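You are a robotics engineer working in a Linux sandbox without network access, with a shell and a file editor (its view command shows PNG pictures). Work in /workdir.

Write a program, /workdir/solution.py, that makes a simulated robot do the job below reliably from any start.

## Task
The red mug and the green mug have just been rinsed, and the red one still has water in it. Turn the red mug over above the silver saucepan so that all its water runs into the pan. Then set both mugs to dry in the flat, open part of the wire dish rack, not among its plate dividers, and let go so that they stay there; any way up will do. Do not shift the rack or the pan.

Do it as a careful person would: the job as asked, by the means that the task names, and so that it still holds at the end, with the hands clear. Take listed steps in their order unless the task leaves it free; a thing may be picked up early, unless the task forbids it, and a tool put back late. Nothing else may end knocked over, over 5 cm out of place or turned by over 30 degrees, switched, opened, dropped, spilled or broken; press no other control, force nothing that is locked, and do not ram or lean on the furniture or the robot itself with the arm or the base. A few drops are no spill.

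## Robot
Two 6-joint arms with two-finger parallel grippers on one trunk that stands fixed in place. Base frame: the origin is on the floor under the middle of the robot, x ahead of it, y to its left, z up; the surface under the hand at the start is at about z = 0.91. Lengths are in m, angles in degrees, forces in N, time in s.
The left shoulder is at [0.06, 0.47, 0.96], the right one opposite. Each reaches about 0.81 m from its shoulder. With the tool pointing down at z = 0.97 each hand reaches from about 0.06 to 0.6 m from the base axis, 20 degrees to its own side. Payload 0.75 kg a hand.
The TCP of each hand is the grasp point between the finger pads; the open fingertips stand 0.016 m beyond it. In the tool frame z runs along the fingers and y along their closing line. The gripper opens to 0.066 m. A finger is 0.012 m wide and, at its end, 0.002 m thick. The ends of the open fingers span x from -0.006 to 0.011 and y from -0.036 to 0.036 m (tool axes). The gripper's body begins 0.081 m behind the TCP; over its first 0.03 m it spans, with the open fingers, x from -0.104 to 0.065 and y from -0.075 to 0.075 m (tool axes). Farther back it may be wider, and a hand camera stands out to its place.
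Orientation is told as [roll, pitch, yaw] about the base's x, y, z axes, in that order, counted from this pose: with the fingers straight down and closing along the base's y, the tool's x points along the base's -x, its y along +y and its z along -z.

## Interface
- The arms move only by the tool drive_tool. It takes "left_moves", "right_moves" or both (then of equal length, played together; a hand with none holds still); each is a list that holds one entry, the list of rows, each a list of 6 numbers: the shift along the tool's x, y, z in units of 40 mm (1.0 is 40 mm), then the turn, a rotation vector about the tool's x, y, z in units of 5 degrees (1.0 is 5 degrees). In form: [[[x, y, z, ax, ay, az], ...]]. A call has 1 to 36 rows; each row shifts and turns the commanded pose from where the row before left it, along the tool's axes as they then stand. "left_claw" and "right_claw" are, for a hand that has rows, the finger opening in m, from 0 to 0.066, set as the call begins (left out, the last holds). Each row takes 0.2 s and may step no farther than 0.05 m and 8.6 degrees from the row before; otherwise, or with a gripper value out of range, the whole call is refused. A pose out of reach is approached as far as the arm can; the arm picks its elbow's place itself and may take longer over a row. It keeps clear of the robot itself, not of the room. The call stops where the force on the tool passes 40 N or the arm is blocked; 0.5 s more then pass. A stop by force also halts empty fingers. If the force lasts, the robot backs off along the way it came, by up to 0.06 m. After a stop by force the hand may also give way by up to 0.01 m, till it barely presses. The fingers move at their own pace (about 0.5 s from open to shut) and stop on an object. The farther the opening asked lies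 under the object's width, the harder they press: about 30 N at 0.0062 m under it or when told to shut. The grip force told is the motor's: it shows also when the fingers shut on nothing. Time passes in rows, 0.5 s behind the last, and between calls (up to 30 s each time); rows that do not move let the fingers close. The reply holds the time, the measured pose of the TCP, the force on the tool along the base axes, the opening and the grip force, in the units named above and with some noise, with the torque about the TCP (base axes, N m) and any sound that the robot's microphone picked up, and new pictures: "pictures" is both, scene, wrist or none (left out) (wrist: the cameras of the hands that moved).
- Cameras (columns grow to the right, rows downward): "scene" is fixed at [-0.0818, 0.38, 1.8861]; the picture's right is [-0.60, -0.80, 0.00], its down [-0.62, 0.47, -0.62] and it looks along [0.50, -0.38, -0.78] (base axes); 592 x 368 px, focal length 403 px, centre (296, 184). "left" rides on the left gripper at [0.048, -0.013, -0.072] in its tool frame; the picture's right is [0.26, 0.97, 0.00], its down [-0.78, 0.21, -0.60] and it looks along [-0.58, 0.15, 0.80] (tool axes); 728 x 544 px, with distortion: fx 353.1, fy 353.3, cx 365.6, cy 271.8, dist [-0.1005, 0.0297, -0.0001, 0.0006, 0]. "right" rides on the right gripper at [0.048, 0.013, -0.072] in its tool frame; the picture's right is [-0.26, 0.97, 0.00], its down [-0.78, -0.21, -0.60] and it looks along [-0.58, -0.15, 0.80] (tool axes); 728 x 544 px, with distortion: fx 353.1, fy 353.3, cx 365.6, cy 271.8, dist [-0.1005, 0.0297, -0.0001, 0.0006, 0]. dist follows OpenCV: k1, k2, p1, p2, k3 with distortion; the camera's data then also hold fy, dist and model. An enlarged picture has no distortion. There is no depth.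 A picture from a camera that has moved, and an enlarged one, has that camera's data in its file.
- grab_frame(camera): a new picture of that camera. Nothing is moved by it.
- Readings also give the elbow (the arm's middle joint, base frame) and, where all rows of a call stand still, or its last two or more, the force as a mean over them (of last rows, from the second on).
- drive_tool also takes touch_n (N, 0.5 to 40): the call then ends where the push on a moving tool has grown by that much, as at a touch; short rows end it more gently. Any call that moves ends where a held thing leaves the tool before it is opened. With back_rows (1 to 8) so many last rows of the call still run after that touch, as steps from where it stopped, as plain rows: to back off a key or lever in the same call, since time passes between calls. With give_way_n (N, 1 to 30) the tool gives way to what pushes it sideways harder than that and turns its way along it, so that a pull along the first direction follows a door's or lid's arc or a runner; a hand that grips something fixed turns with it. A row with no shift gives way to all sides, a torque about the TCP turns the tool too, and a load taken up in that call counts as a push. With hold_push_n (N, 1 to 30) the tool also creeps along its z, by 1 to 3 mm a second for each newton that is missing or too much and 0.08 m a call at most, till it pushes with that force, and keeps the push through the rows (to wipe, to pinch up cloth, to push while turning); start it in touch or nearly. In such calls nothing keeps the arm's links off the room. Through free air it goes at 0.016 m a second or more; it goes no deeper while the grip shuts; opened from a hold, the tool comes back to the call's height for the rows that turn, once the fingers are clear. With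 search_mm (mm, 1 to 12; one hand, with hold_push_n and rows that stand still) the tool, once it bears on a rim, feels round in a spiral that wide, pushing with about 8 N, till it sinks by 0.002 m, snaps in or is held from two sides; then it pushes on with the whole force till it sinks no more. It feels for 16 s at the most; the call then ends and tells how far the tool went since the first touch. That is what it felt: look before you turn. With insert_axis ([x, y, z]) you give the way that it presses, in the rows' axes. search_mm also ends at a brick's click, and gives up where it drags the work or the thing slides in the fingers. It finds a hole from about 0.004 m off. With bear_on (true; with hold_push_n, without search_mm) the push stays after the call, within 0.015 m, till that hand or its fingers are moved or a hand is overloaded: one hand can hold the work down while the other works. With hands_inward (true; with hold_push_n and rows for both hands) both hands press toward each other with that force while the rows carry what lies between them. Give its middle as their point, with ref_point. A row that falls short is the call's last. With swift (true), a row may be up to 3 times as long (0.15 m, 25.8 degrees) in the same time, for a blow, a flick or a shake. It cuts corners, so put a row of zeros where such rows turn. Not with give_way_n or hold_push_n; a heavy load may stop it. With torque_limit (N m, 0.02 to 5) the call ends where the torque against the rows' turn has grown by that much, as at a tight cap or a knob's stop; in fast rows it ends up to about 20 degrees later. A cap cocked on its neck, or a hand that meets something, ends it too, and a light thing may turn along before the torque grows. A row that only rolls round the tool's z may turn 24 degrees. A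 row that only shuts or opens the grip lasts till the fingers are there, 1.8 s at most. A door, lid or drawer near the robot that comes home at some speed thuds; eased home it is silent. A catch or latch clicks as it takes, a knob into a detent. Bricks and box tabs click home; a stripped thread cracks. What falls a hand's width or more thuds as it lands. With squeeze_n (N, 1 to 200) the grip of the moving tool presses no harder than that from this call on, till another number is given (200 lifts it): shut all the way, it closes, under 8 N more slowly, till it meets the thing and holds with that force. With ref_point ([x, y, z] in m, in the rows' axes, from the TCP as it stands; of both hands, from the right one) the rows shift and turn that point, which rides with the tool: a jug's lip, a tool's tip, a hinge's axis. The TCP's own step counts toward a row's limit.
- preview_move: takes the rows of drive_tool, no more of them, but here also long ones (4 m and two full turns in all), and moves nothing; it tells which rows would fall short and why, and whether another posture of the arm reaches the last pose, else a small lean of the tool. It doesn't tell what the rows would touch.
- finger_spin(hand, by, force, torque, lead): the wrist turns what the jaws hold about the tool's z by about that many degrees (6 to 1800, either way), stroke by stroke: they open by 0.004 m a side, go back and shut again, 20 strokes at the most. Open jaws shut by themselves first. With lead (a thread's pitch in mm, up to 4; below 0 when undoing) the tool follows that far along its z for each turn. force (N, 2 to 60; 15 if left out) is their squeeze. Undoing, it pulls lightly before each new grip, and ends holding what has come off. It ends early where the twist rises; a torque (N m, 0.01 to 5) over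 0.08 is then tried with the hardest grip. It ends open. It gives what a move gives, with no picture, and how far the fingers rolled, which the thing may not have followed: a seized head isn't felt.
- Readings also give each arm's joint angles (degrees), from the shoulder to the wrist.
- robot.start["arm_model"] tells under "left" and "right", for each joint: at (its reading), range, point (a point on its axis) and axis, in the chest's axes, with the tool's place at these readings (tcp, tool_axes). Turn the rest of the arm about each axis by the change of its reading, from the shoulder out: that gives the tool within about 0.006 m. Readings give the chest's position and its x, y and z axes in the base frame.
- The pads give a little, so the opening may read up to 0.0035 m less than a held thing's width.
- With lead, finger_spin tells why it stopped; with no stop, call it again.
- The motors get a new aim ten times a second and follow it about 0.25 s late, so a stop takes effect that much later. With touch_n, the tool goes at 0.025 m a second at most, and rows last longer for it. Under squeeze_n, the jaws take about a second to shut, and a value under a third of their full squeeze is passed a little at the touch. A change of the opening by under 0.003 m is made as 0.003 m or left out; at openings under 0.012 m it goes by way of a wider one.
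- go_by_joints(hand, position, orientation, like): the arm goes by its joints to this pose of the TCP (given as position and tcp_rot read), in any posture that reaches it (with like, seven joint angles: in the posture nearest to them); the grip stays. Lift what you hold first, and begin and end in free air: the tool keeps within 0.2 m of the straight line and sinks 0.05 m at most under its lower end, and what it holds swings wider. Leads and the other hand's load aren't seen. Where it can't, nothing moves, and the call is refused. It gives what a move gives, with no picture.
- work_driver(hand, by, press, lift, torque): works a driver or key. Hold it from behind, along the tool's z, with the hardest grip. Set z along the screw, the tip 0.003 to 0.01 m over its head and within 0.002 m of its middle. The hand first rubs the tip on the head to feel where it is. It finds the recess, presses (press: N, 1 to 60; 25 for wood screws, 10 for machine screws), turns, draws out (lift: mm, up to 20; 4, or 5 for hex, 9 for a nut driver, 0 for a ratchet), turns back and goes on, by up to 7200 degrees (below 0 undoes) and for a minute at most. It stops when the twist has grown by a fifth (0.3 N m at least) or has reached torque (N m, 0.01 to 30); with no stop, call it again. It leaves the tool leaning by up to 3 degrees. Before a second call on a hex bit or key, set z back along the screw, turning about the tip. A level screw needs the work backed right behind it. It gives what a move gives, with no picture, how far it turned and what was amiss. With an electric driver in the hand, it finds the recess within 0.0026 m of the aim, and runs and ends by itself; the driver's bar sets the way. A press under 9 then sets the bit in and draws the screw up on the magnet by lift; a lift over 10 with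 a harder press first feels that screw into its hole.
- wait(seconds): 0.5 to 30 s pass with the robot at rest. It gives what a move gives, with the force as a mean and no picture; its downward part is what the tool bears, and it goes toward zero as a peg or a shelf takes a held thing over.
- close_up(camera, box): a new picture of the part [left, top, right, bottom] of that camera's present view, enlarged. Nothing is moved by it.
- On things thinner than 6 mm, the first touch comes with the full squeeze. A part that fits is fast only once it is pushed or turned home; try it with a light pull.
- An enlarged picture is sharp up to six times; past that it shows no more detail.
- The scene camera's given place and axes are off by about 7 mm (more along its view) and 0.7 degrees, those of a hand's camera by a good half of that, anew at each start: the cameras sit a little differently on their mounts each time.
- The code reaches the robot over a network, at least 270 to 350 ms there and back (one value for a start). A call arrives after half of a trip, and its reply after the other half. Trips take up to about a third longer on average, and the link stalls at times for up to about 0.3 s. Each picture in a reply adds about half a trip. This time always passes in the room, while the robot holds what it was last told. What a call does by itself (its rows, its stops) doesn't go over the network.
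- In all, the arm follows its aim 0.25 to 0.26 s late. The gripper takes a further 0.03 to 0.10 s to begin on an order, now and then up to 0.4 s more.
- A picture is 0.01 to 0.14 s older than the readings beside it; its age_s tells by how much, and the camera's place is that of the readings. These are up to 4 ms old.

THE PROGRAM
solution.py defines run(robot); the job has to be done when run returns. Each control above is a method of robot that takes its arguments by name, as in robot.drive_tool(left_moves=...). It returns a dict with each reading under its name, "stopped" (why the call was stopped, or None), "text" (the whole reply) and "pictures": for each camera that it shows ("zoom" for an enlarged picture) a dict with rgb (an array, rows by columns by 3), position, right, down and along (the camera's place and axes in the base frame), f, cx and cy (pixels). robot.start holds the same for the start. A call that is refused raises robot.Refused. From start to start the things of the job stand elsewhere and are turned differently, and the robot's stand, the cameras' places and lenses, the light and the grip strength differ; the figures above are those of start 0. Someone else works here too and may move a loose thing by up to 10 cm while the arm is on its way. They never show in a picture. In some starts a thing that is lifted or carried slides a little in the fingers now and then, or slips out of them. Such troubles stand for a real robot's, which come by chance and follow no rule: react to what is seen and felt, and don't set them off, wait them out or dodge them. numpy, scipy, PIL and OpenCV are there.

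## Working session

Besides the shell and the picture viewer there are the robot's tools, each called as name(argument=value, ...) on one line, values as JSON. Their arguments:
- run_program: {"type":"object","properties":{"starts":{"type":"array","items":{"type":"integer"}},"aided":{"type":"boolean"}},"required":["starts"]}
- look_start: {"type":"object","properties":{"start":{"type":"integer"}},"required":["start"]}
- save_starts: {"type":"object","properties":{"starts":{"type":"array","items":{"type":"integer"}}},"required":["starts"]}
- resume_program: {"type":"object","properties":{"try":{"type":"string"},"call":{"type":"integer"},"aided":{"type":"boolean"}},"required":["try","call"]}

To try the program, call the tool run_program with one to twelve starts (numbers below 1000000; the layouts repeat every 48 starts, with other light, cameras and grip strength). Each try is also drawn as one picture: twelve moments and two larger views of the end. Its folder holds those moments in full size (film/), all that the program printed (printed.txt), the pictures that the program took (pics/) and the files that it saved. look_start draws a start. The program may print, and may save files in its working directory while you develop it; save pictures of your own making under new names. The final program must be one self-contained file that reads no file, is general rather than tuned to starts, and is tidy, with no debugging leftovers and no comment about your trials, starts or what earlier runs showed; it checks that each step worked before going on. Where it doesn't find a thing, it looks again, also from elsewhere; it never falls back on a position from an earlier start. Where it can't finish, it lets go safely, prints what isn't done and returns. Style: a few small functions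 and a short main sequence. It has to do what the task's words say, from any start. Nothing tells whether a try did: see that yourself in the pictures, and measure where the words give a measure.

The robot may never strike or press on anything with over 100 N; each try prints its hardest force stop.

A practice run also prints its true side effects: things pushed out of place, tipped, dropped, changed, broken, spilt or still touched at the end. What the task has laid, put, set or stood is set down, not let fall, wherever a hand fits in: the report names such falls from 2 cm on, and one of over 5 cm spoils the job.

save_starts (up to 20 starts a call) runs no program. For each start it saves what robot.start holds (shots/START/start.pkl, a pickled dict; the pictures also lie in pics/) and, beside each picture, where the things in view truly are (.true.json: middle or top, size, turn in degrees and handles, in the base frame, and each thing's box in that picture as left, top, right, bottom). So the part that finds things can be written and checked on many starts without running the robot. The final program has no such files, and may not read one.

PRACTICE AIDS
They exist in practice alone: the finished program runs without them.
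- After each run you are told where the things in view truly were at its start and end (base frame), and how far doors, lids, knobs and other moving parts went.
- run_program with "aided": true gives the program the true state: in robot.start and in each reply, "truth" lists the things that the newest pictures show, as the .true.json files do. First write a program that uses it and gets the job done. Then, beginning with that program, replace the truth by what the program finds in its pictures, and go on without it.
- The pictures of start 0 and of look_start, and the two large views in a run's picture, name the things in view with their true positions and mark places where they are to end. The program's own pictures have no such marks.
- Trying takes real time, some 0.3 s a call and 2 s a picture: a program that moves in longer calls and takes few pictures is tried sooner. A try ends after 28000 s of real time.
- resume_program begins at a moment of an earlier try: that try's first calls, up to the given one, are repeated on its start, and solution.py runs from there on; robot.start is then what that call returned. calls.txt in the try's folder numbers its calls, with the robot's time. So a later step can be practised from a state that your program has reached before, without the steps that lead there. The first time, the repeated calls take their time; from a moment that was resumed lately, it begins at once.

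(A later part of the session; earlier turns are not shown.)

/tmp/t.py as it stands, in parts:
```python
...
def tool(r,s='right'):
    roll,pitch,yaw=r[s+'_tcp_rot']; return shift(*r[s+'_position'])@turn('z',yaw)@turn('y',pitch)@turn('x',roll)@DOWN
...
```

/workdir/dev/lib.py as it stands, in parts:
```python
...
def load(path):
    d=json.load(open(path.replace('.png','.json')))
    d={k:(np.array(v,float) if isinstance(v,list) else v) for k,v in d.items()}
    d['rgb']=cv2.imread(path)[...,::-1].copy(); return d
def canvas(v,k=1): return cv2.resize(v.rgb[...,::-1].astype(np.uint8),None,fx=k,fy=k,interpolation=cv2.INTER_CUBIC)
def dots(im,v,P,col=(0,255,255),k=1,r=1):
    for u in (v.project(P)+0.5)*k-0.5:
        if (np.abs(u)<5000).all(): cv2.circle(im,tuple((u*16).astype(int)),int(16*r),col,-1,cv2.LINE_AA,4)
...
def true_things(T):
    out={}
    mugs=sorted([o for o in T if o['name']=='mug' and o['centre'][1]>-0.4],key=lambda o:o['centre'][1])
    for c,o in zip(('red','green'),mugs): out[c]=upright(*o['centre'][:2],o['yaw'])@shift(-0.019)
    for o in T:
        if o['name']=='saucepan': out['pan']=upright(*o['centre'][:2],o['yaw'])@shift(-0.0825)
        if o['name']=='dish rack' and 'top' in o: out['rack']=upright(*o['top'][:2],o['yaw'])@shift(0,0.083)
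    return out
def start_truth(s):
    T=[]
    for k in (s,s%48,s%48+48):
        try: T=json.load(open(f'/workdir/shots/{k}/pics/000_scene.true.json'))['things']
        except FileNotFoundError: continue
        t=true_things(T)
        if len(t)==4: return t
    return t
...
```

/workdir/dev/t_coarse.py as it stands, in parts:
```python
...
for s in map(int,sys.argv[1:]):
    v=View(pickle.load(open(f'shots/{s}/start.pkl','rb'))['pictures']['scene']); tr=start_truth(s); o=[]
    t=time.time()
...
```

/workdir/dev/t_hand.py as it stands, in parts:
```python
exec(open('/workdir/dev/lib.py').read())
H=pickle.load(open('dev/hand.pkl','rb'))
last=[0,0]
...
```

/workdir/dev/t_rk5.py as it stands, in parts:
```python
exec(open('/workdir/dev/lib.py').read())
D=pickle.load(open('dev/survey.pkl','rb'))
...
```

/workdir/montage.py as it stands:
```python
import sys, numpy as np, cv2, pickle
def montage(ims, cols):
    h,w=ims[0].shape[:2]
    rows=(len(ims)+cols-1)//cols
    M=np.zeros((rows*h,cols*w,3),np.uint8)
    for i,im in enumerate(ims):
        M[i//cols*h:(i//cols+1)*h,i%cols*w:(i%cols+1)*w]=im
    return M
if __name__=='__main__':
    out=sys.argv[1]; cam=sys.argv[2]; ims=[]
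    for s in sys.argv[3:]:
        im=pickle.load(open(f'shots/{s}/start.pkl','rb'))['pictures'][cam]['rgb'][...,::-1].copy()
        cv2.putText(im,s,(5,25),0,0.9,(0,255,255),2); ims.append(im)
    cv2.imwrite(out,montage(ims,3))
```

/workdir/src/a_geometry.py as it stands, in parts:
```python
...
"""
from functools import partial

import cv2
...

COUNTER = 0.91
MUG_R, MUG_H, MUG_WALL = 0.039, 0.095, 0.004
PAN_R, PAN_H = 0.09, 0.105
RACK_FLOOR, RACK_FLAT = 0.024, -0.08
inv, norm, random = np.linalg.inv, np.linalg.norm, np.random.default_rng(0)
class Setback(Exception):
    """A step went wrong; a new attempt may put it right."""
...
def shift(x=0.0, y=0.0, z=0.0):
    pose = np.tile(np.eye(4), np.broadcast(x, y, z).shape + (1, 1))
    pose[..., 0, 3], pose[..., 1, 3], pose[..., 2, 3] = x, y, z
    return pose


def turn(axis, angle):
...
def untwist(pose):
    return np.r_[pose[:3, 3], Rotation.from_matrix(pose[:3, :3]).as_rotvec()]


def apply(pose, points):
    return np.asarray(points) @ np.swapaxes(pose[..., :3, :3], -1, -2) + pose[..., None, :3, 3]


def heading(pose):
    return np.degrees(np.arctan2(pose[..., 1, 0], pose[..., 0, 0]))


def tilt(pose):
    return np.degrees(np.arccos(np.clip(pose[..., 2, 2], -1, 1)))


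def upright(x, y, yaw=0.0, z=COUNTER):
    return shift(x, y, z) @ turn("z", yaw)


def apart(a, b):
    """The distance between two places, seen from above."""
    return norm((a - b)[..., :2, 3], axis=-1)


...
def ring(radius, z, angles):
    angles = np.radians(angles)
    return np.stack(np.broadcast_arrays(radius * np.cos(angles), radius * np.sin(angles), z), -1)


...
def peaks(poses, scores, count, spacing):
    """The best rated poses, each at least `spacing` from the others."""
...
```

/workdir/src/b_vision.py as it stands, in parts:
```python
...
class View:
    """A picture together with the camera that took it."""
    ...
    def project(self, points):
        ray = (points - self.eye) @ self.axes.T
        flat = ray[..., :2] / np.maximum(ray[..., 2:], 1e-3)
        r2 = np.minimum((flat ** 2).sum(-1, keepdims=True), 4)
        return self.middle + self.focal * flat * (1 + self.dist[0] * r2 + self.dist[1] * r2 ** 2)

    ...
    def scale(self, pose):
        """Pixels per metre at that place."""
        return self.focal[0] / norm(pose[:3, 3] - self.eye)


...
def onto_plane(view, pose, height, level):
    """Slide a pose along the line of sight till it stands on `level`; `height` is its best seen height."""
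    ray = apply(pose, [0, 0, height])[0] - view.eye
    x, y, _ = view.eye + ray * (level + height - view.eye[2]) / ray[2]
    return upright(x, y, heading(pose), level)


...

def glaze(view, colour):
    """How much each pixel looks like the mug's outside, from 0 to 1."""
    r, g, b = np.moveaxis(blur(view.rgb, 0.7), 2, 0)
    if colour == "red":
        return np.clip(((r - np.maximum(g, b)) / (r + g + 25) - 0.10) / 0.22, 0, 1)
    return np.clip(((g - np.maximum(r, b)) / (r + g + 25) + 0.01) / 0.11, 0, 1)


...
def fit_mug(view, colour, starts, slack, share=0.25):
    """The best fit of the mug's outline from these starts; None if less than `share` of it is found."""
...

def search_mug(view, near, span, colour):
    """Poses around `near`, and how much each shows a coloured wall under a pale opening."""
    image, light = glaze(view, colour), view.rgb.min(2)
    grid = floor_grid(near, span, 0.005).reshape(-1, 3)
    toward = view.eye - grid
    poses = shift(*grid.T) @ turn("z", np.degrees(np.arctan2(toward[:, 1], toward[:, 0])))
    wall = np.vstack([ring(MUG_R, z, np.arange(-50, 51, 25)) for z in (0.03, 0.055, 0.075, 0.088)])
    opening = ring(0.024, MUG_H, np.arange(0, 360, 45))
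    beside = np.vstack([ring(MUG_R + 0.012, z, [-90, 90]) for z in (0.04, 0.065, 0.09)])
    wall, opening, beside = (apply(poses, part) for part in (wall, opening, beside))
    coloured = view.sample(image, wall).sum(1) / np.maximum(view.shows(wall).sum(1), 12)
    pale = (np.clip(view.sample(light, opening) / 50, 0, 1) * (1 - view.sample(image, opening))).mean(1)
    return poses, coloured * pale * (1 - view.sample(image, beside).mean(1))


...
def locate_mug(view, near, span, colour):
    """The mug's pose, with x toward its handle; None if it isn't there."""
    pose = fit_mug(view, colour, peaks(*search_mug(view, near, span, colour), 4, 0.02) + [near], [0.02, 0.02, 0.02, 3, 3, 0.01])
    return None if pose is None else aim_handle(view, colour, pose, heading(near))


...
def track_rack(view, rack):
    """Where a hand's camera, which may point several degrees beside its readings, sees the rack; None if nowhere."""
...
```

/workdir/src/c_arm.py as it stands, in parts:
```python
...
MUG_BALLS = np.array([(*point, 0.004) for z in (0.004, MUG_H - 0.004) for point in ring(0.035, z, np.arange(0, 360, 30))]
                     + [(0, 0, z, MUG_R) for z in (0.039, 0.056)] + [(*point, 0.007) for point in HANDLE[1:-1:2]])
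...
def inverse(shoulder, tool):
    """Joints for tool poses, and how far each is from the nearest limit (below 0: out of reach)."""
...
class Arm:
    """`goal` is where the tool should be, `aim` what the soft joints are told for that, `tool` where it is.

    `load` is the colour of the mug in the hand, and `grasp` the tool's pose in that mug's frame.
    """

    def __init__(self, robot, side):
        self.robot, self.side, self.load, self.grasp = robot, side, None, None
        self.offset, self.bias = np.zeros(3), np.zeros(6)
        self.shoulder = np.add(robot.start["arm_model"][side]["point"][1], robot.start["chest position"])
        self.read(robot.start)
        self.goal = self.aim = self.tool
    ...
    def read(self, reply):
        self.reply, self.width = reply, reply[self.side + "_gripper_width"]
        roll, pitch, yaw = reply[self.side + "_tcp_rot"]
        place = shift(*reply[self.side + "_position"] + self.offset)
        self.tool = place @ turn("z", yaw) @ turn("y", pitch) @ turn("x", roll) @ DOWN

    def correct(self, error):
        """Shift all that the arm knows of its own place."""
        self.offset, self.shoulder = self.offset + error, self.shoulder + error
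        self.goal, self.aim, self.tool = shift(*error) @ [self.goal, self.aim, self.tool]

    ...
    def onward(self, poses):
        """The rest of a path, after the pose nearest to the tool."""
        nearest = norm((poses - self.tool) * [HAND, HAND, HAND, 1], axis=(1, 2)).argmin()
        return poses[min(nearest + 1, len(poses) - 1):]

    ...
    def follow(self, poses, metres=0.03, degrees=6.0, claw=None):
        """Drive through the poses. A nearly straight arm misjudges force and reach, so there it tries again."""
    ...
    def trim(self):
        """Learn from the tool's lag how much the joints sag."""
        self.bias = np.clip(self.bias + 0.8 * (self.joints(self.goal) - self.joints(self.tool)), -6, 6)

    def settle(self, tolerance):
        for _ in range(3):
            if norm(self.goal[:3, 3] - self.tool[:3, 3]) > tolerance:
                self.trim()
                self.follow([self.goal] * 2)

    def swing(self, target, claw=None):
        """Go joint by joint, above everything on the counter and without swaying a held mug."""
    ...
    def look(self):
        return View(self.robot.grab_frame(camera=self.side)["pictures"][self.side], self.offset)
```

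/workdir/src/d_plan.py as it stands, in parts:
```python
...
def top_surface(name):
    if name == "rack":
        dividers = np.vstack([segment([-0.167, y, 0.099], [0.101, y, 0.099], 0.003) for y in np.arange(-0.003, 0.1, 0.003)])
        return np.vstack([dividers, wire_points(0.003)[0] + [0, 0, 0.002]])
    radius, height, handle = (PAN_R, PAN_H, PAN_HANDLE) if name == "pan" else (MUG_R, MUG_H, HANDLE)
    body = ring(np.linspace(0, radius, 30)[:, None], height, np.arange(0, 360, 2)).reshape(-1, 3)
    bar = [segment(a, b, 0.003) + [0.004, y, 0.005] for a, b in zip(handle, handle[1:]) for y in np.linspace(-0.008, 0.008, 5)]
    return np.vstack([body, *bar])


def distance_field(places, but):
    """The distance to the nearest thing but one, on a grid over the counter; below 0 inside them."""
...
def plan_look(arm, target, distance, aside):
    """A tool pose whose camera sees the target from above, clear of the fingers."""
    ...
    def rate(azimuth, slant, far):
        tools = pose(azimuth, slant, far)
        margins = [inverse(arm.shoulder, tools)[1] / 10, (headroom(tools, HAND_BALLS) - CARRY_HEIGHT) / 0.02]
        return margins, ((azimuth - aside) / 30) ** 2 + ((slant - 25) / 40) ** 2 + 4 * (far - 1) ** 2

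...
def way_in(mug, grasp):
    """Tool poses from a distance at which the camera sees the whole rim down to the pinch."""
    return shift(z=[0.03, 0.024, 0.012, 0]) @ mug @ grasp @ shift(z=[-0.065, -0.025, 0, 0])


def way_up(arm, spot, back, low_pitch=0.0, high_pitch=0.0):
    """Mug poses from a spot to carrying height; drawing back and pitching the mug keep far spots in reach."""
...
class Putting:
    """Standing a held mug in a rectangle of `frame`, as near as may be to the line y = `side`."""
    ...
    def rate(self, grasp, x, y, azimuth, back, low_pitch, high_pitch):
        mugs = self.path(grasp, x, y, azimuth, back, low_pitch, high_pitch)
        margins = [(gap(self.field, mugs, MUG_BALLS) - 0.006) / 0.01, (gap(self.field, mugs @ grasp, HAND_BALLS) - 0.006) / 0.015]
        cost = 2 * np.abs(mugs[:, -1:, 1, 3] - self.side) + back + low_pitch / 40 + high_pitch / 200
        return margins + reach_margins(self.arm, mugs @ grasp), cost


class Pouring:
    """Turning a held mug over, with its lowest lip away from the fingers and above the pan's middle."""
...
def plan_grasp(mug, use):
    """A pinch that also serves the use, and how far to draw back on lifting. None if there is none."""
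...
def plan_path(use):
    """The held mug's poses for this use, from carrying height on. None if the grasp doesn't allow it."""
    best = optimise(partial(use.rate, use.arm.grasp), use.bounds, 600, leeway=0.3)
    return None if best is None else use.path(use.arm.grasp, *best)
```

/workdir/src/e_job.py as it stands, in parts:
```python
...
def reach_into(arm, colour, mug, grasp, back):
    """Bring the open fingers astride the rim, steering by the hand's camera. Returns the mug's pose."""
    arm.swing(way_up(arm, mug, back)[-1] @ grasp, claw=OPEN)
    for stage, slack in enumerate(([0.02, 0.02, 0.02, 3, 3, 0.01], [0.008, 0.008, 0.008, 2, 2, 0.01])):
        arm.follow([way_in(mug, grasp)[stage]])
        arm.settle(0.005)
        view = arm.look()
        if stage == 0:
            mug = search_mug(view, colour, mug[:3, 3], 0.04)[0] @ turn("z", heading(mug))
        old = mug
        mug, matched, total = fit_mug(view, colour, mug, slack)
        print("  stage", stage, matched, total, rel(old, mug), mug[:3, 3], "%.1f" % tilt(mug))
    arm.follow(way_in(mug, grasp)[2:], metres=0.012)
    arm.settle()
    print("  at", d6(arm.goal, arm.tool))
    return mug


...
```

```bash
cd /workdir && rm src/e_job.py && python - <<'E'
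p='src/a_geometry.py'; s=open(p).read()
s=s.replace('''from functools import partial
''','''from collections import namedtuple
from functools import partial
''')
s=s.replace('''COUNTER = 0.91
''','''RED, GREEN, PAN, RACK = "red mug", "green mug", "saucepan", "dish rack"
COUNTER = 0.91
''')
open(p,'w').write(s)
p='src/b_vision.py'; s=open(p).read()
s=s.replace('if colour == "red":','if name == RED:').replace('view, colour','view, name').replace('span, colour','span, name')
open(p,'w').write(s)
p='src/c_arm.py'; s=open(p).read()
s=s.replace("`load` is the colour of the mug in the hand","`load` names the mug in the hand")
open(p,'w').write(s)
p='src/d_plan.py'; s=open(p).read()
s=s.replace('name == "rack"','name == RACK').replace('name == "pan"','name == PAN')
open(p,'w').write(s)
E
grep -n "colour" src/*.py
cat > src/e_kitchen.py <<'E'


# ---------------------------------------------------------------- keeping track of things

Finder = namedtuple("Finder", "search locate size height")
FINDERS = {RACK: Finder(search_rack, locate_rack, 0.26, 0.05), PAN: Finder(search_pan, locate_pan, 0.26, PAN_H),
           RED: Finder(partial(search_mug, name=RED), partial(locate_mug, name=RED), 0.15, MUG_H),
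           GREEN: Finder(partial(search_mug, name=GREEN), partial(locate_mug, name=GREEN), 0.15, MUG_H)}
OPEN, RELEASED = 0.042, 0.03


class Kitchen:
    """The arms, and the present and first places of things as the scene camera sees them on the counter."""

    def __init__(self, robot):
        self.robot, self.places, self.first = robot, {}, {}
        self.arms = [Arm(robot, "left"), Arm(robot, "right")]
        self.camera = View(robot.start["pictures"]["scene"])

    def park(self, but=None):
        for arm in self.arms:
            if arm is not but:
                arm.park()

    def close_up(self, name, near):
        size, half = self.camera.rgb.shape[1::-1], FINDERS[name].size * self.camera.scale(near)
        middle = np.clip(self.camera.project(near[:3, 3] + [0, 0, 0.06]), 0, size)
        box = np.clip([middle - half, middle + half], 0, size).astype(int).ravel().tolist()
        return View(self.robot.close_up(camera="scene", box=box)["pictures"]["zoom"])

    def hand_view(self, arm, near, distance, aside=0):
        self.park(but=arm)
        arm.swing(plan_look(arm, near, distance, aside), claw=OPEN)
        return arm.look()

    def views(self, name):
        """Views that may show the thing, each with where and how widely to search it; the likeliest first."""
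        self.park()
        if name in self.places:
            yield self.close_up(name, self.places[name]), self.places[name], 0.11
        overview = View(self.robot.grab_frame(camera="scene")["pictures"]["scene"])
        for guess in peaks(*FINDERS[name].search(overview, upright(0.55, 0), 0.42), 4, 0.1):
            yield self.close_up(name, guess), guess, 0.07
        for arm in self.arms:
            for x, y in ((0.38, 0.15), (0.65, 0.15), (0.5, 0.38)):
                near = upright(x, np.copysign(y, arm.shoulder[1]))
                yield self.hand_view(arm, near, 0.36), near, 0.2

    def in_rack(self, pose, middle, half_x, half_y):
        return (np.abs((inv(self.places[RACK]) @ pose)[:2, 3] - [0, middle]) < [half_x, half_y]).all()

    def locate(self, name, view, near, span):
        """The thing's pose, standing on the counter or the rack's floor; None if this view doesn't show it."""
        pose = FINDERS[name].locate(view, near, span)
        if pose is None:
            return None
        raised = name in (RED, GREEN) and self.in_rack(onto_plane(view, pose, MUG_H, COUNTER), 0, 0.2, 0.15)
        return onto_plane(view, pose, FINDERS[name].height, COUNTER + RACK_FLOOR * raised)

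    def find(self, name):
        for view in self.views(name):
            pose = self.locate(name, *view)
            if pose is not None:
                self.places[name] = pose
                return self.first.setdefault(name, pose)
        raise Setback(f"the {name} is not to be seen")

    def glance(self, name):
        """Whether the scene camera, with the arms where they are, sees that a thing has been moved."""
        seen = self.locate(name, self.close_up(name, self.places[name]), self.places[name], 0.11)
        moved = seen is not None and apart(seen, self.places[name]) > 0.015
        if moved:
            self.places[name] = seen
        return moved

    def inspect(self, arm, name):
        """Look at a mug from close by, where its handle shows best."""
        place = self.places[name]
        seen = self.locate(name, self.hand_view(arm, place, 0.27), place, 0.12)
        if seen is None:
            raise Setback(f"the {name} is not where it was")
        self.places[name] = seen if apart(seen, place) > 0.02 else place @ turn("z", heading(seen) - heading(place))

    def align(self, arm):
        """Tie an arm's readings to the scene camera's by a look at the rack."""
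        rack = self.places[RACK]
        for aside in (0, 25, -25):
            seen = track_rack(self.hand_view(arm, rack @ shift(0, RACK_FLAT / 2), 0.36, aside), rack)
            if seen is not None:
                return arm.correct((rack @ inv(seen) @ arm.tool - arm.tool)[:3, 3])
        raise Setback(f"the {arm.side} hand's camera doesn't see the rack")

    def holder(self, name):
        return next((arm for arm in self.arms if arm.load == name), None)

    def racked(self, name):
        return not self.holder(name) and self.in_rack(self.places[name], RACK_FLAT, 0.18, 0.055)

    def pouring(self, arm, name):
        return Pouring(arm, distance_field(self.places, name), self.places[PAN])

    def racking(self, arm, name):
        flat = self.places[RACK] @ shift(0, RACK_FLAT, RACK_FLOOR)
        return Putting(arm, distance_field(self.places, name), flat, 0.15, 0.03, arm.shoulder[1], pitch=30)

    def passing(self, arm, name):
        """Standing a mug for another grasp, on the strip of counter between the two mugs' first places."""
        a, b = self.first[RED][:2, 3], self.first[GREEN][:2, 3]
        strip = upright(*(a + b) / 2, np.degrees(np.arctan2(*(b - a)[::-1])))
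        side = np.clip(self.places[RACK][1, 3], -0.08, 0.08)
        return Putting(arm, distance_field(self.places, name), strip, norm(b - a) / 2, 0.015, side, pitch=0)
E
cat > src/f_job.py <<'E'


# ---------------------------------------------------------------- handling the mugs

def confirm(name, expected, seen, within):
    """The pose at which a mug was seen, if that is about where it was expected."""
    if seen is None or apart(seen @ shift(z=MUG_H), expected @ shift(z=MUG_H)) > within:
        raise Setback(f"the {name} has been moved")
    return seen @ turn("z", heading(expected) - heading(seen))


def reach_into(arm, name, mug, grasp):
    """Bring the open fingers astride the rim, steering by the hand's camera. Returns the mug's pose."""
    arm.swing(way_in(mug, grasp)[0], claw=OPEN)
    arm.settle(0.005)
    mug = confirm(name, mug, locate_mug(arm.look(), mug, 0.04, name), 0.025)
    arm.follow(way_in(mug, grasp)[1:2])
    arm.settle(0.005)
    mug = confirm(name, mug, fit_mug(arm.look(), name, [mug], [0.008, 0.008, 0.008, 2, 2, 0.01], 0.12), 0.012)
    arm.follow(way_in(mug, grasp)[2:], metres=0.012)
    arm.settle(0.002)
    confirm(name, mug, fit_mug(arm.look(), name, [mug], [0.008, 0.008, 0.008, 2, 2, 0.01], 0.12), 0.012)
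    return mug


def measure_grasp(arm):
    """Look how the mug sits in the fingers. Returns how far it has slid."""
    starts = arm.tool @ turn("y", [0, -12, 12, -24, 24]) @ inv(arm.grasp)
    mug = fit_mug(arm.look(), arm.load, starts, [0.006, 0.006, 0.006, 6, 6, 0.01], 0.12)
    if mug is None:
        return 0.0
    arm.grasp = inv(mug) @ arm.tool
    return norm(apply(mug, MUG_BALLS[:, :3]) - apply(starts[0], MUG_BALLS[:, :3]), axis=1).max()


def pick_up(arm, name, mug, grasp, back):
    mug = reach_into(arm, name, mug, grasp)
    arm.load, arm.grasp = name, grasp
    arm.follow([arm.goal] * 5, claw=0.0)
    arm.follow(way_up(arm, mug, back)[1:] @ grasp, metres=0.008)
    measure_grasp(arm)


def fetch(kitchen, name, use, target):
    """Pick a mug up with a grasp that serves the use or, failing that, with one to pass it on. Returns the arm."""
    arms = sorted(kitchen.arms, key=lambda arm: norm(arm.shoulder - kitchen.places[target][:3, 3]))
    kitchen.find(name)
    kitchen.inspect(arms[0], name)
    for purpose in (use, kitchen.passing):
        for arm in arms:
            plan = plan_grasp(kitchen.places[name], purpose(arm, name))
            if plan is not None:
                kitchen.park(but=arm)
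                pick_up(arm, name, kitchen.places[name], *plan)
                return arm
    raise Setback(f"no hand can take the {name}")


def bring(kitchen, arm, use):
    """Carry the held mug to where its use begins. Returns its path from there, or None if there is none."""
    for _ in range(3):
        path = plan_path(use(arm, arm.load))
        if path is None:
            return None
        arm.swing(path[0] @ arm.grasp)
        arm.settle(0.005)
        moved = [kitchen.glance(name) for name in FINDERS if name != arm.load]
        if measure_grasp(arm) < 0.008 and not any(moved):
            return path
    raise Setback("things keep moving")


def pour(arm, path):
    tools = path @ arm.grasp
    try:
        for part in np.array_split(tools[1:], 5):
            arm.follow(part, degrees=2.5)
            arm.trim()
        arm.robot.wait(seconds=2)
        measure_grasp(arm)
        if tilt(arm.tool @ inv(arm.grasp)) < 115:
            raise Setback("the mug has not turned over")
    finally:
        for pose in np.array_split(arm.onward(tools[::-1]), 1):
            arm.follow(pose)
            arm.trim()


def lower(arm, spot):
    """Let the tool down toward `spot` in small steps, till it stays behind because the mug is borne."""
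    for height in np.arange(0.015, -0.06, -0.006):
        before = arm.tool[2, 3]
        arm.follow([shift(z=height) @ spot], metres=0.004)
        if before - arm.tool[2, 3] > 0.003:
            arm.trim()
        elif arm.tool[2, 3] > arm.aim[2, 3] + 0.003:
            break
    if abs(arm.tool[2, 3] - spot[2, 3]) > 0.018:
        raise Setback("the mug is not borne where it should be")


def put_down(arm, path):
    tools, sag = path @ arm.grasp, arm.bias
    try:
        arm.follow(tools[1:-1], metres=0.015)
        arm.settle(0.004)
        lower(arm, tools[-1])
        arm.load, arm.bias = None, np.zeros(6)
        arm.follow([arm.tool] * 4, claw=RELEASED)
    finally:
        arm.bias = sag
        arm.follow(arm.onward(tools[::-1]), metres=0.02)


def set_down(kitchen, arm, *uses):
    """Stand the held mug at the first of these places that the grasp allows, and see that it stands."""
    name = arm.load
    for use in uses:
        path = bring(kitchen, arm, use)
        if path is not None:
            put_down(arm, path)
            kitchen.places[name] = upright(*path[-1][:2, 3], heading(path[-1]), path[-1][2, 3])
            return kitchen.find(name)
    raise Setback(f"the {name} can't be set down")


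# ---------------------------------------------------------------- the job

def survey(kitchen):
    """find the rack, the saucepan and the mugs"""
    for name in FINDERS:
        kitchen.find(name)
    for arm in kitchen.arms:
        kitchen.align(arm)


def empty_red_mug(kitchen):
    """pour the red mug's water into the saucepan"""
    arm = kitchen.holder(RED) or fetch(kitchen, RED, kitchen.pouring, PAN)
    path = bring(kitchen, arm, kitchen.pouring)
    if path is None:
        set_down(kitchen, arm, kitchen.passing)
        raise Setback("pouring needs another grasp")
    pour(arm, path)


def rack_mugs(kitchen):
    """stand both mugs in the flat part of the rack"""
    for name in [arm.load for arm in kitchen.arms if arm.load] + [GREEN, RED]:
        if not kitchen.racked(name):
            arm = kitchen.holder(name) or fetch(kitchen, name, kitchen.racking, RACK)
            set_down(kitchen, arm, kitchen.racking, kitchen.passing)
    for name in FINDERS:
        kitchen.find(name)
    if not (kitchen.racked(RED) and kitchen.racked(GREEN)):
        raise Setback("a mug is not yet in the flat part of the rack")


def clear_hands(kitchen):
    """put everything down and take the hands away"""
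    for arm in kitchen.arms:
        if arm.load:
            set_down(kitchen, arm, kitchen.passing)
    kitchen.park()


def persist(step, kitchen):
    for _ in range(7):
        try:
            step(kitchen)
            return True
        except (Setback, kitchen.robot.Refused) as setback:
            print("Setback:", setback)
    return False


def run(robot):
    kitchen, steps = Kitchen(robot), [survey, empty_red_mug, rack_mugs]
    while steps and persist(steps[0], kitchen):
        steps.pop(0)
    if not persist(clear_hands, kitchen):
        steps.append(clear_hands)
    for step in steps:
        print("Not done:", step.__doc__)
E
cat > dev/tail.py <<'E'


import pickle,builtins,time,traceback
_out=open('out.txt','w')
LOG=[]
def now(): return next((r['t'] for n,k,r in LOG[::-1] if 't' in r),0)
def print(*a,**k): builtins.print(f'[{len(LOG)-1} {now():.0f}]',*a,file=_out,flush=True,**k)
np.set_printoptions(suppress=True,linewidth=200,precision=3)
def d6(A,B):
    s=untwist(inv(A)@B); return np.r_[s[:3]*1000,np.degrees(s[3:])].round(1)
def pz(T): return None if T is None else f'({T[0,3]:.3f} {T[1,3]:.3f} {T[2,3]:.3f} h{heading(T):.0f} t{tilt(T):.0f})'
def TRUTH(name,T):
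    tr=next((r['truth'] for n,k,r in LOG[::-1] if r.get('truth')),None)
    if not tr or T is None: return ''
    if name==RACK: c=[upright(*o['top'][:2],o['yaw'])@shift(0,0.083) for o in tr if o['name']=='dish rack' and 'top' in o]; return 'T'+pz(c[0]) if c else ''
    if name==PAN: c=[upright(*o['centre'][:2],o['yaw'])@shift(-0.0825) for o in tr if o['name']=='saucepan']; return 'T'+pz(c[0]) if c else ''
    c=sorted([o for o in tr if o['name']=='mug'],key=lambda o:norm(np.array(o['centre'])-apply(T,[0.019,0,0.047])[0]))
    if not c: return ''
    o=c[0]; return 'T'+pz(upright(*o['centre'][:2],o['yaw'],o['centre'][2]-0.0475)@shift(-0.019))+f" tilt{o['tilt']}"
class Proxy:
    def __init__(s,r): s.r=r; s.start=r.start; s.Refused=r.Refused; LOG.append(('start',{},r.start))
    def __getattr__(s,n):
        def call(**k):
            r=getattr(s.r,n)(**k); LOG.append((n,k,r))
            if 'sound' in r['text'] or 'heard' in r['text']: print('SOUND',[l for l in r['text'].split('\n') if 'sound' in l or 'heard' in l])
            if r.get('stopped') or 'out of reach' in r['text']: print('STOP',r.get('stopped'),[l[:150] for l in r['text'].split('\n') if 'reach' in l])
            return r
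        return call
def trace(owner,name,after=None,before=None):
    f=globals()[name] if owner is None else getattr(owner,name)
    def g(*a,**k):
        if before: before(*a,**k)
        r=f(*a,**k)
        if after: after(r,*a,**k)
        return r
    if owner is None: globals()[name]=g
    else: setattr(owner,name,g)
N={}
def _fo(r,*a):
    if r[1]>=N.get('m',(0,0))[0]: N['m']=r[1:]
def note():
    s=' '.join(f'{k}={v}' for k,v in N.items()); N.clear(); return s
trace(None,'fit_outline',_fo)
trace(None,'fit_rack',lambda r,*a:N.update(rack=round(float(r[0]),2)))
trace(None,'search_pan',lambda r,*a:N.update(pan=round(float(r[1].max()),2),at=r[0][r[1].argmax()][:2,3]))
trace(Kitchen,'locate',lambda r,s,name,v,near,span:print('locate',name,span,pz(r),TRUTH(name,r if r is not None else near),note()))
trace(Arm,'correct',lambda r,s,e:print('align',s.side,(e*1000).round(),note()))
trace(None,'confirm',None,lambda name,e,s,w:print('  confirm',None if s is None else ((s@shift(z=MUG_H)-e@shift(z=MUG_H))[:3,3]*1000).round(1),pz(s),note()))
def _mg0(arm): N['old']=arm.grasp
def _mg(r,arm):
    old=N.pop('old'); m=arm.tool@inv(arm.grasp); print('  grasp slid %.1f'%(r*1000),d6(inv(old),inv(arm.grasp)),'w',arm.width,pz(m),TRUTH(arm.load,m),note())
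trace(None,'measure_grasp',_mg,_mg0)
_optimise=optimise
def optimise(rate,bounds,count,leeway=0.0):
    best=_optimise(rate,bounds,count,99); margins,cost=rate(*best[:,None,None]); least=np.array([m.min() for m in margins])
    if len(bounds)>3: print('plan',least.round(1),best.round(2),'%.2f'%cost[0,0])
    return best if least.min()>-leeway else None
trace(None,'lower',lambda r,arm,spot:print('  lowered',((arm.tool-spot)[:3,3]*1000).round(1),((arm.tool-arm.aim)[:3,3]*1000).round(1),arm.reply[arm.side+'_wrist_force'],pz(arm.tool@inv(arm.grasp))))
for _n in ('pick_up','pour','put_down'): trace(None,_n,None,lambda arm,*a,_n=_n:print('==',_n,arm.side))
_run=run
def run(robot):
    t=time.process_time()
    try: globals().get('experiment',_run)(Proxy(robot))
    except Exception: print(traceback.format_exc()); raise
    finally: print('END cpu %.0f'%(time.process_time()-t)); pickle.dump(LOG,open('log.pkl','wb'))
E
python - <<'E'
p='/workdir/dev/lib.py'; s=open(p).read()
s=s.replace("zip(('red','green'),mugs)","zip((RED,GREEN),mugs)").replace("out['pan']","out[PAN]").replace("out['rack']","out[RACK]")
open(p,'w').write(s)
E
cat > dev/t_plan.py <<'E'
exec(open('/workdir/dev/lib.py').read())
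np.set_printoptions(precision=2)
class R: pass
_optimise=optimise
def optimise(rate,bounds,count,leeway=0.0):
    global LEAST,BEST
    best=_optimise(rate,bounds,count,99); margins,cost=rate(*best[:,None,None]); LEAST=min(m.min() for m in margins); BEST=best
    return best if LEAST>-leeway else None
for s in map(int,sys.argv[1:]):
    r=R(); r.start=pickle.load(open(f'shots/{s}/start.pkl','rb')); K=Kitchen(r); L,Rt=K.arms
    K.places=start_truth(s); K.first=dict(K.places); o=[]; t=time.time()
    p=plan_grasp(K.places[RED],K.pouring(Rt,RED)); o.append(f'pour {LEAST:.1f} back {BEST[-1]:.2f}')
    if p is None: print(s,o); continue
    Rt.grasp=p[0]; plan_path(K.pouring(Rt,RED)); o.append(f'{LEAST:.1f}')
    def put(arm,name,uses):
        for use in uses:
            path=plan_path(use(arm,name)); o.append(f'{use.__name__[:4]} {LEAST:.1f}')
            if path is not None: K.places[name]=upright(*path[-1][:2,3],heading(path[-1]),use(arm,name).frame[2,3]); o.append(f'y={path[-1][1,3]:.2f}'); return
    put(Rt,RED,[K.racking,K.passing])
    for name in [GREEN,RED,GREEN,RED]:
        if K.racked(name): continue
        arms=sorted(K.arms,key=lambda arm:norm(arm.shoulder-K.places[RACK][:3,3])); o.append('| '+name[0])
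        for use,arm in [(u,a) for u in (K.racking,K.passing) for a in arms]:
            p=plan_grasp(K.places[name],use(arm,name)); o.append(f'{arm.side[0]}-{use.__name__[:4]} {LEAST:.1f}')
            if p is not None: arm.grasp=p[0]; put(arm,name,[K.racking,K.passing]); break
    print(s,*o,'OK' if K.racked(RED) and K.racked(GREEN) else 'FAIL','%.0fs'%(time.time()-t),flush=True)
E
(python dev/t_plan.py $(seq 0 2 47) > /tmp/a.txt 2>&1 & python dev/t_plan.py $(seq 1 2 47) > /tmp/b.txt 2>&1; wait); sort -n /tmp/a.txt /tmp/b.txt
```

```text
src/b_vision.py:133:    """Poses around `near`, and how much each shows a coloured wall under a pale opening."""
src/b_vision.py:142:    coloured = view.sample(image, wall).sum(1) / np.maximum(view.shows(wall).sum(1), 12)
src/b_vision.py:144:    return poses, coloured * pale * (1 - view.sample(image, beside).mean(1))
src/b_vision.py:159:    coloured = view.sample(image, points)
src/b_vision.py:160:    score = ((coloured - 0.4 * np.maximum(coloured, view.sample(lit, points))) * free).mean(1)
src/b_vision.py:195:    """Poses around `near`, and how much each shows a colourless round rim of the pan's size."""
0 pour 1.1 back 0.00 1.1 rack -0.2 y=0.07 | g l-rack 1.9 rack 1.9 y=0.30 OK 11s
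1 pour 1.6 back 0.01 1.6 rack 0.7 y=-0.04 | g l-rack 1.5 rack 1.5 y=0.21 OK 12s
2 pour 1.6 back 0.07 1.6 rack -0.5 pass 2.2 y=0.06 | g l-rack 1.7 rack 1.6 y=0.25 | r l-rack 1.0 rack 1.0 y=0.09 OK 13s
3 pour 1.6 back 0.00 1.6 rack 1.3 y=-0.04 | g l-rack 1.7 rack 1.8 y=0.16 OK 10s
4 pour 1.6 back 0.07 1.6 rack -5.7 pass 2.3 y=0.08 | g l-rack 1.7 rack 1.5 y=0.42 | r l-rack 1.5 rack 1.5 y=0.31 OK 14s
5 pour 1.6 back 0.08 1.6 rack -0.5 pass 2.2 y=0.02 | g l-rack 1.8 rack 1.6 y=0.31 | r l-rack 1.4 rack 1.4 y=0.17 OK 14s
6 pour 1.6 back 0.05 1.6 rack -1.8 pass 2.0 y=0.03 | g l-rack 1.6 rack 1.5 y=0.26 | r l-rack 1.0 rack 1.0 y=0.16 OK 16s
7 pour 1.5 back 0.01 1.5 rack -1.5 pass 2.3 y=0.04 | g l-rack 1.6 rack 1.5 y=0.28 | r l-rack 1.5 rack 1.5 y=0.17 OK 14s
8 pour 1.1 back 0.12 1.2 rack -4.9 pass 2.3 y=0.08 | g l-rack 1.6 rack 1.5 y=0.34 | r l-rack 1.5 rack 1.5 y=0.24 OK 17s
9 pour 1.6 back 0.00 1.6 rack -2.8 pass 2.0 y=0.03 | g l-rack 1.7 rack 1.9 y=0.31 | r l-rack 1.5 rack 1.6 y=0.18 OK 18s
10 ['pour -1.3 back 0.12']
11 pour 1.6 back 0.11 1.5 rack 0.4 y=-0.02 | g l-rack 1.8 rack 1.9 y=0.20 OK 12s
12 pour 1.6 back 0.00 1.6 rack 0.4 y=-0.08 | g l-rack 1.2 rack 1.4 y=0.19 OK 14s
13 pour 1.6 back 0.03 1.6 rack -2.6 pass 2.3 y=0.08 | g l-rack 1.4 rack 1.4 y=0.26 | r l-rack 0.9 rack 0.9 y=0.15 OK 21s
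14 pour 1.6 back 0.00 1.6 rack -5.4 pass 2.0 y=0.08 | g l-rack 1.4 rack 1.4 y=0.33 | r l-rack 1.0 rack 0.9 y=0.24 OK 21s
15 pour 1.5 back 0.00 1.6 rack -4.4 pass 2.0 y=0.06 | g l-rack 1.8 rack 1.7 y=0.28 | r l-rack 1.5 rack 1.4 y=0.18 OK 20s
16 pour 1.6 back 0.03 1.6 rack 0.0 y=-0.02 | g l-rack 1.7 rack 1.8 y=0.20 OK 14s
17 pour 1.6 back 0.00 1.6 rack -0.7 pass 2.0 y=0.06 | g l-rack 1.6 rack 1.6 y=0.27 | r l-rack 1.5 rack 1.6 y=0.13 OK 15s
18 pour 1.5 back 0.06 1.5 rack -4.2 pass 2.4 y=0.08 | g l-rack 1.6 rack 1.5 y=0.37 | r l-rack 1.5 rack 1.5 y=0.27 OK 20s
19 pour 1.6 back 0.00 1.6 rack 0.7 y=-0.03 | g l-rack 1.7 rack 1.9 y=0.22 OK 13s
20 pour 1.6 back 0.02 1.6 rack -3.2 pass 2.3 y=0.08 | g l-rack 1.7 rack 1.7 y=0.32 | r l-rack 1.6 rack 1.6 y=0.22 OK 20s
21 pour 1.6 back 0.07 1.6 rack 0.2 y=0.01 | g l-rack 1.9 rack 1.6 y=0.26 OK 12s
22 pour 1.5 back 0.01 1.5 rack -3.4 pass 2.0 y=0.06 | g l-rack 1.7 rack 1.8 y=0.30 | r l-rack 1.0 rack 0.9 y=0.17 OK 21s
23 pour 1.6 back 0.00 1.6 rack -2.4 pass 2.3 y=0.08 | g l-rack 1.6 rack 1.7 y=0.41 | r l-rack 1.7 rack 1.8 y=0.27 OK 21s
24 pour 1.6 back 0.00 1.6 rack 0.2 y=0.01 | g l-rack 1.9 rack 1.9 y=0.25 OK 13s
25 pour 1.6 back 0.00 1.6 rack -2.0 pass 2.0 y=0.07 | g l-rack 1.9 rack 2.1 y=0.30 | r l-rack 1.7 rack 1.7 y=0.17 OK 20s
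26 pour 1.6 back 0.04 1.6 rack 0.0 y=0.01 | g l-rack 1.8 rack 1.9 y=0.25 OK 12s
27 pour 1.6 back 0.01 1.6 rack 0.1 y=0.05 | g l-rack 1.9 rack 1.8 y=0.28 OK 10s
28 pour 1.6 back 0.04 1.6 rack -0.5 pass 2.3 y=0.04 | g l-rack 1.3 rack 1.3 y=0.22 | r l-rack 0.9 rack 0.9 y=0.09 OK 17s
29 pour 1.6 back 0.09 1.6 rack 0.1 y=-0.04 | g l-rack 1.3 rack 1.2 y=0.22 OK 12s
30 pour 1.6 back 0.03 1.6 rack 0.4 y=0.03 | g l-rack 1.9 rack 1.9 y=0.25 OK 12s
31 pour 1.3 back 0.00 1.6 rack 0.1 y=0.08 | g l-rack 1.9 rack 1.8 y=0.30 OK 11s
32 pour 1.6 back 0.00 1.6 rack -0.4 pass 2.0 y=0.06 | g l-rack 1.9 rack 2.0 y=0.27 | r l-rack 1.4 rack 1.5 y=0.16 OK 18s
33 pour 1.6 back 0.03 1.6 rack -0.3 y=0.05 | g l-rack 1.9 rack 1.8 y=0.30 OK 10s
34 pour 1.6 back 0.01 1.6 rack 0.0 y=0.01 | g l-rack 1.6 rack 1.6 y=0.29 OK 11s
35 pour 1.6 back 0.03 1.6 rack -3.5 pass 2.0 y=0.07 | g l-rack 1.3 rack 1.4 y=0.29 | r l-rack 1.0 rack 1.0 y=0.19 OK 15s
36 pour 1.6 back 0.00 1.6 rack -4.2 pass 2.2 y=0.08 | g l-rack 2.0 rack 2.0 y=0.36 | r l-rack 1.6 rack 1.7 y=0.26 OK 14s
37 pour 1.5 back 0.05 1.5 rack 0.7 y=-0.02 | g l-rack 1.7 rack 1.6 y=0.22 OK 11s
38 pour 1.4 back 0.06 1.5 rack -2.7 pass 1.8 y=0.03 | g l-rack 1.3 rack 1.4 y=0.25 | r l-rack 0.8 rack 0.8 y=0.11 OK 18s
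39 pour 1.5 back 0.02 1.5 rack 0.3 y=-0.05 | g l-rack 1.6 rack 1.7 y=0.22 OK 11s
40 pour 1.6 back 0.00 1.6 rack 0.3 y=-0.08 | g l-rack 1.9 rack 1.8 y=0.17 OK 13s
41 pour 1.6 back 0.01 1.6 rack -3.7 pass 2.4 y=0.08 | g l-rack 1.8 rack 2.0 y=0.35 | r l-rack 1.6 rack 1.7 y=0.24 OK 20s
42 pour 1.6 back 0.00 1.6 rack -0.7 pass 2.1 y=0.08 | g l-rack 1.9 rack 1.6 y=0.31 | r l-rack 2.0 rack 2.0 y=0.16 OK 21s
43 pour 1.6 back 0.04 1.6 rack -5.0 pass 2.3 y=0.10 | g l-rack 1.2 rack 1.4 y=0.32 | r l-rack 1.1 rack 1.0 y=0.22 OK 20s
44 pour 1.6 back 0.06 1.5 rack -4.5 pass 2.0 y=0.05 | g l-rack 1.4 rack 1.4 y=0.31 | r l-rack 0.9 rack 0.9 y=0.21 OK 20s
45 pour 1.2 back 0.12 1.2 rack 0.5 y=-0.07 | g l-rack 1.3 rack 1.5 y=0.15 OK 14s
46 ['pour -1.1 back 0.12']
47 pour 1.6 back 0.04 1.6 rack -2.3 pass 2.4 y=0.08 | g l-rack 1.9 rack 2.1 y=0.33 | r l-rack 1.5 rack 1.6 y=0.23 OK 20s
```

```bash
cd /workdir && cat > dev/t_pour.py <<'E'
exec(open('/workdir/dev/lib.py').read())
np.set_printoptions(precision=2)
class R: pass
_optimise=optimise
def optimise(rate,bounds,count,leeway=0.0):
    best=_optimise(rate,bounds,count,99); margins,cost=rate(*best[:,None,None]); print('  ',np.array([m.min() for m in margins]),best,cost[0]); global B; B=best
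    return best
for s in map(int,sys.argv[1:]):
    r=R(); r.start=pickle.load(open(f'shots/{s}/start.pkl','rb')); K=Kitchen(r); L,Rt=K.arms
    K.places=start_truth(s); K.first=dict(K.places); print(s)
    for k in range(3):
        use=K.pouring(Rt,RED); p=plan_grasp(K.places[RED],use)
        print('      ',inverse(Rt.shoulder,use.path(p[0],*B[4:])@p[0])[1].round())
E
python dev/t_pour.py 10 46 45 8
```

```text
10
   [-1.28  2.22  1.54  3.34  0.66  2.6   2.51  4.98  7.66] [-18.35  -0.86  35.     0.12 121.81  -3.2  150.    51.08   0.12] [1.7]
       [  1. -10. -11. -13.  -1.  12.  19.  24.  22.  23.  25.  29.  27.  26.  23.  18.]
   [-1.24  2.04  1.56  3.72  0.67  2.6   2.43  4.87  7.66] [-17.19  -0.56  35.     0.12 127.02  -8.36 150.    60.     0.12] [1.75]
       [ -5. -11. -11. -12.   4.  16.  23.  20.  19.  20.  24.  28.  29.  28.  26.  23.]
   [-1.24  2.13  1.45  3.72  0.66  2.6   2.39  4.8   7.66] [-16.46  -0.57  35.     0.12 125.77  -9.69 150.    60.     0.12] [1.73]
       [ -3. -10. -11. -12.   3.  16.  23.  23.  21.  23.  26.  29.  28.  26.  24.  21.]
46
   [-1.09  2.14  1.51  1.59  3.46  2.71  2.39  2.34  9.67] [-19.95  -1.    35.     0.   124.66  -8.49 150.    59.7    0.12] [1.61]
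       [  7.   3.  -4. -11.  10.  19.  25.  23.  22.  24.  27.  31.  29.  28.  26.  23.]
   [-1.15  2.2   1.55  2.05  3.56  2.7   2.22  2.49  9.67] [-22.49  -0.78  35.     0.04 121.97   2.9  150.    44.83   0.12] [1.63]
       [  8.   3.  -7. -12.   6.  16.  22.  21.  18.  18.  20.  24.  28.  30.  28.  24.]
   [-1.08  2.17  1.51  1.59  3.48  2.7   2.36  2.36  9.67] [-20.33  -0.39  35.     0.01 125.82 -12.72 150.    60.     0.12] [1.61]
       [  6.   2.  -4. -11.  10.  19.  25.  24.  23.  25.  29.  29.  28.  26.  23.  20.]
45
   [1.17 2.3  1.57 1.59 2.38 2.65 2.77 5.51 8.03] [-54.87  -0.98  35.     0.07 118.7   -4.87 149.69  55.92   0.12] [1.63]
       [22. 19. 16. 12. 21. 27. 30. 27. 27. 29. 32. 32. 31. 29. 27. 24.]
   [1.2  2.33 1.56 1.59 2.26 2.64 2.71 5.46 8.03] [-55.82  -0.23  35.     0.06 118.68  -7.49 150.    59.23   0.12] [1.62]
       [21. 19. 16. 12. 21. 27. 31. 29. 29. 31. 33. 32. 30. 28. 26. 23.]
   [1.1  2.33 1.56 1.59 2.38 2.65 2.77 5.51 8.03] [-54.84  -0.94  35.     0.07 119.11  -3.85 150.    46.05   0.12] [1.61]
       [21. 19. 16. 11. 20. 26. 30. 26. 25. 27. 30. 32. 30. 28. 25. 20.]
8
   [ 1.16  2.37  1.58  2.05  2.57  2.76  2.15  6.9  10.77] [  15.46    0.58   35.      0.05 -121.32   13.35  150.     53.1     0.12] [1.61]
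       [21. 19. 16. 12. 21. 27. 31. 29. 29. 32. 32. 30. 28. 25. 21. 12.]
   [ 1.07  2.35  1.58  2.05  2.62  2.76  2.19  6.94 10.77] [  14.82    0.61   34.98    0.06 -117.21    1.05  150.     48.21    0.12] [1.6]
       [22. 19. 16. 11. 20. 26. 30. 27. 26. 27. 30. 32. 31. 29. 26. 23.]
   [ 0.98  2.32  1.56  2.05  3.03  2.77  2.02  6.78 10.77] [  17.36    0.36   35.      0.06 -112.87  -12.03  150.     44.89    0.12] [1.6]
       [22. 19. 15. 10. 19. 25. 29. 25. 23. 23. 25. 28. 31. 33. 32. 29.]
```

```bash
cd /workdir && cat > dev/t_fill.py <<'E'
exec(open('/workdir/dev/lib.py').read())
H=pickle.load(open('dev/hand.pkl','rb')); ims=[]
for s,out in H.items():
    h=out[0]; v=View(h['pic']); W=start_truth(s); P=locate_mug(v,W[RED],0.12,RED)
    k=4; im=canvas(v,k)
    for z,col in((0.03,(255,255,0)),(0.05,(0,255,0)),(0.07,(0,255,255))): dots(im,v,apply(P,ring(0.035,z,np.arange(0,360,15))),col,k,1.5)
    u=(v.project(apply(P,[0,0,0.08])[0])*k).astype(int); c=im[max(0,u[1]-280):u[1]+280,u[0]-280:u[0]+280]
    c=cv2.resize(c,(340,340),interpolation=cv2.INTER_AREA); cv2.putText(c,str(s),(5,25),0,0.9,(0,255,255),2); ims.append(c)
cv2.imwrite('v/a.png',montage(ims,4))
E
python dev/t_fill.py
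```

```text
(no output)
```

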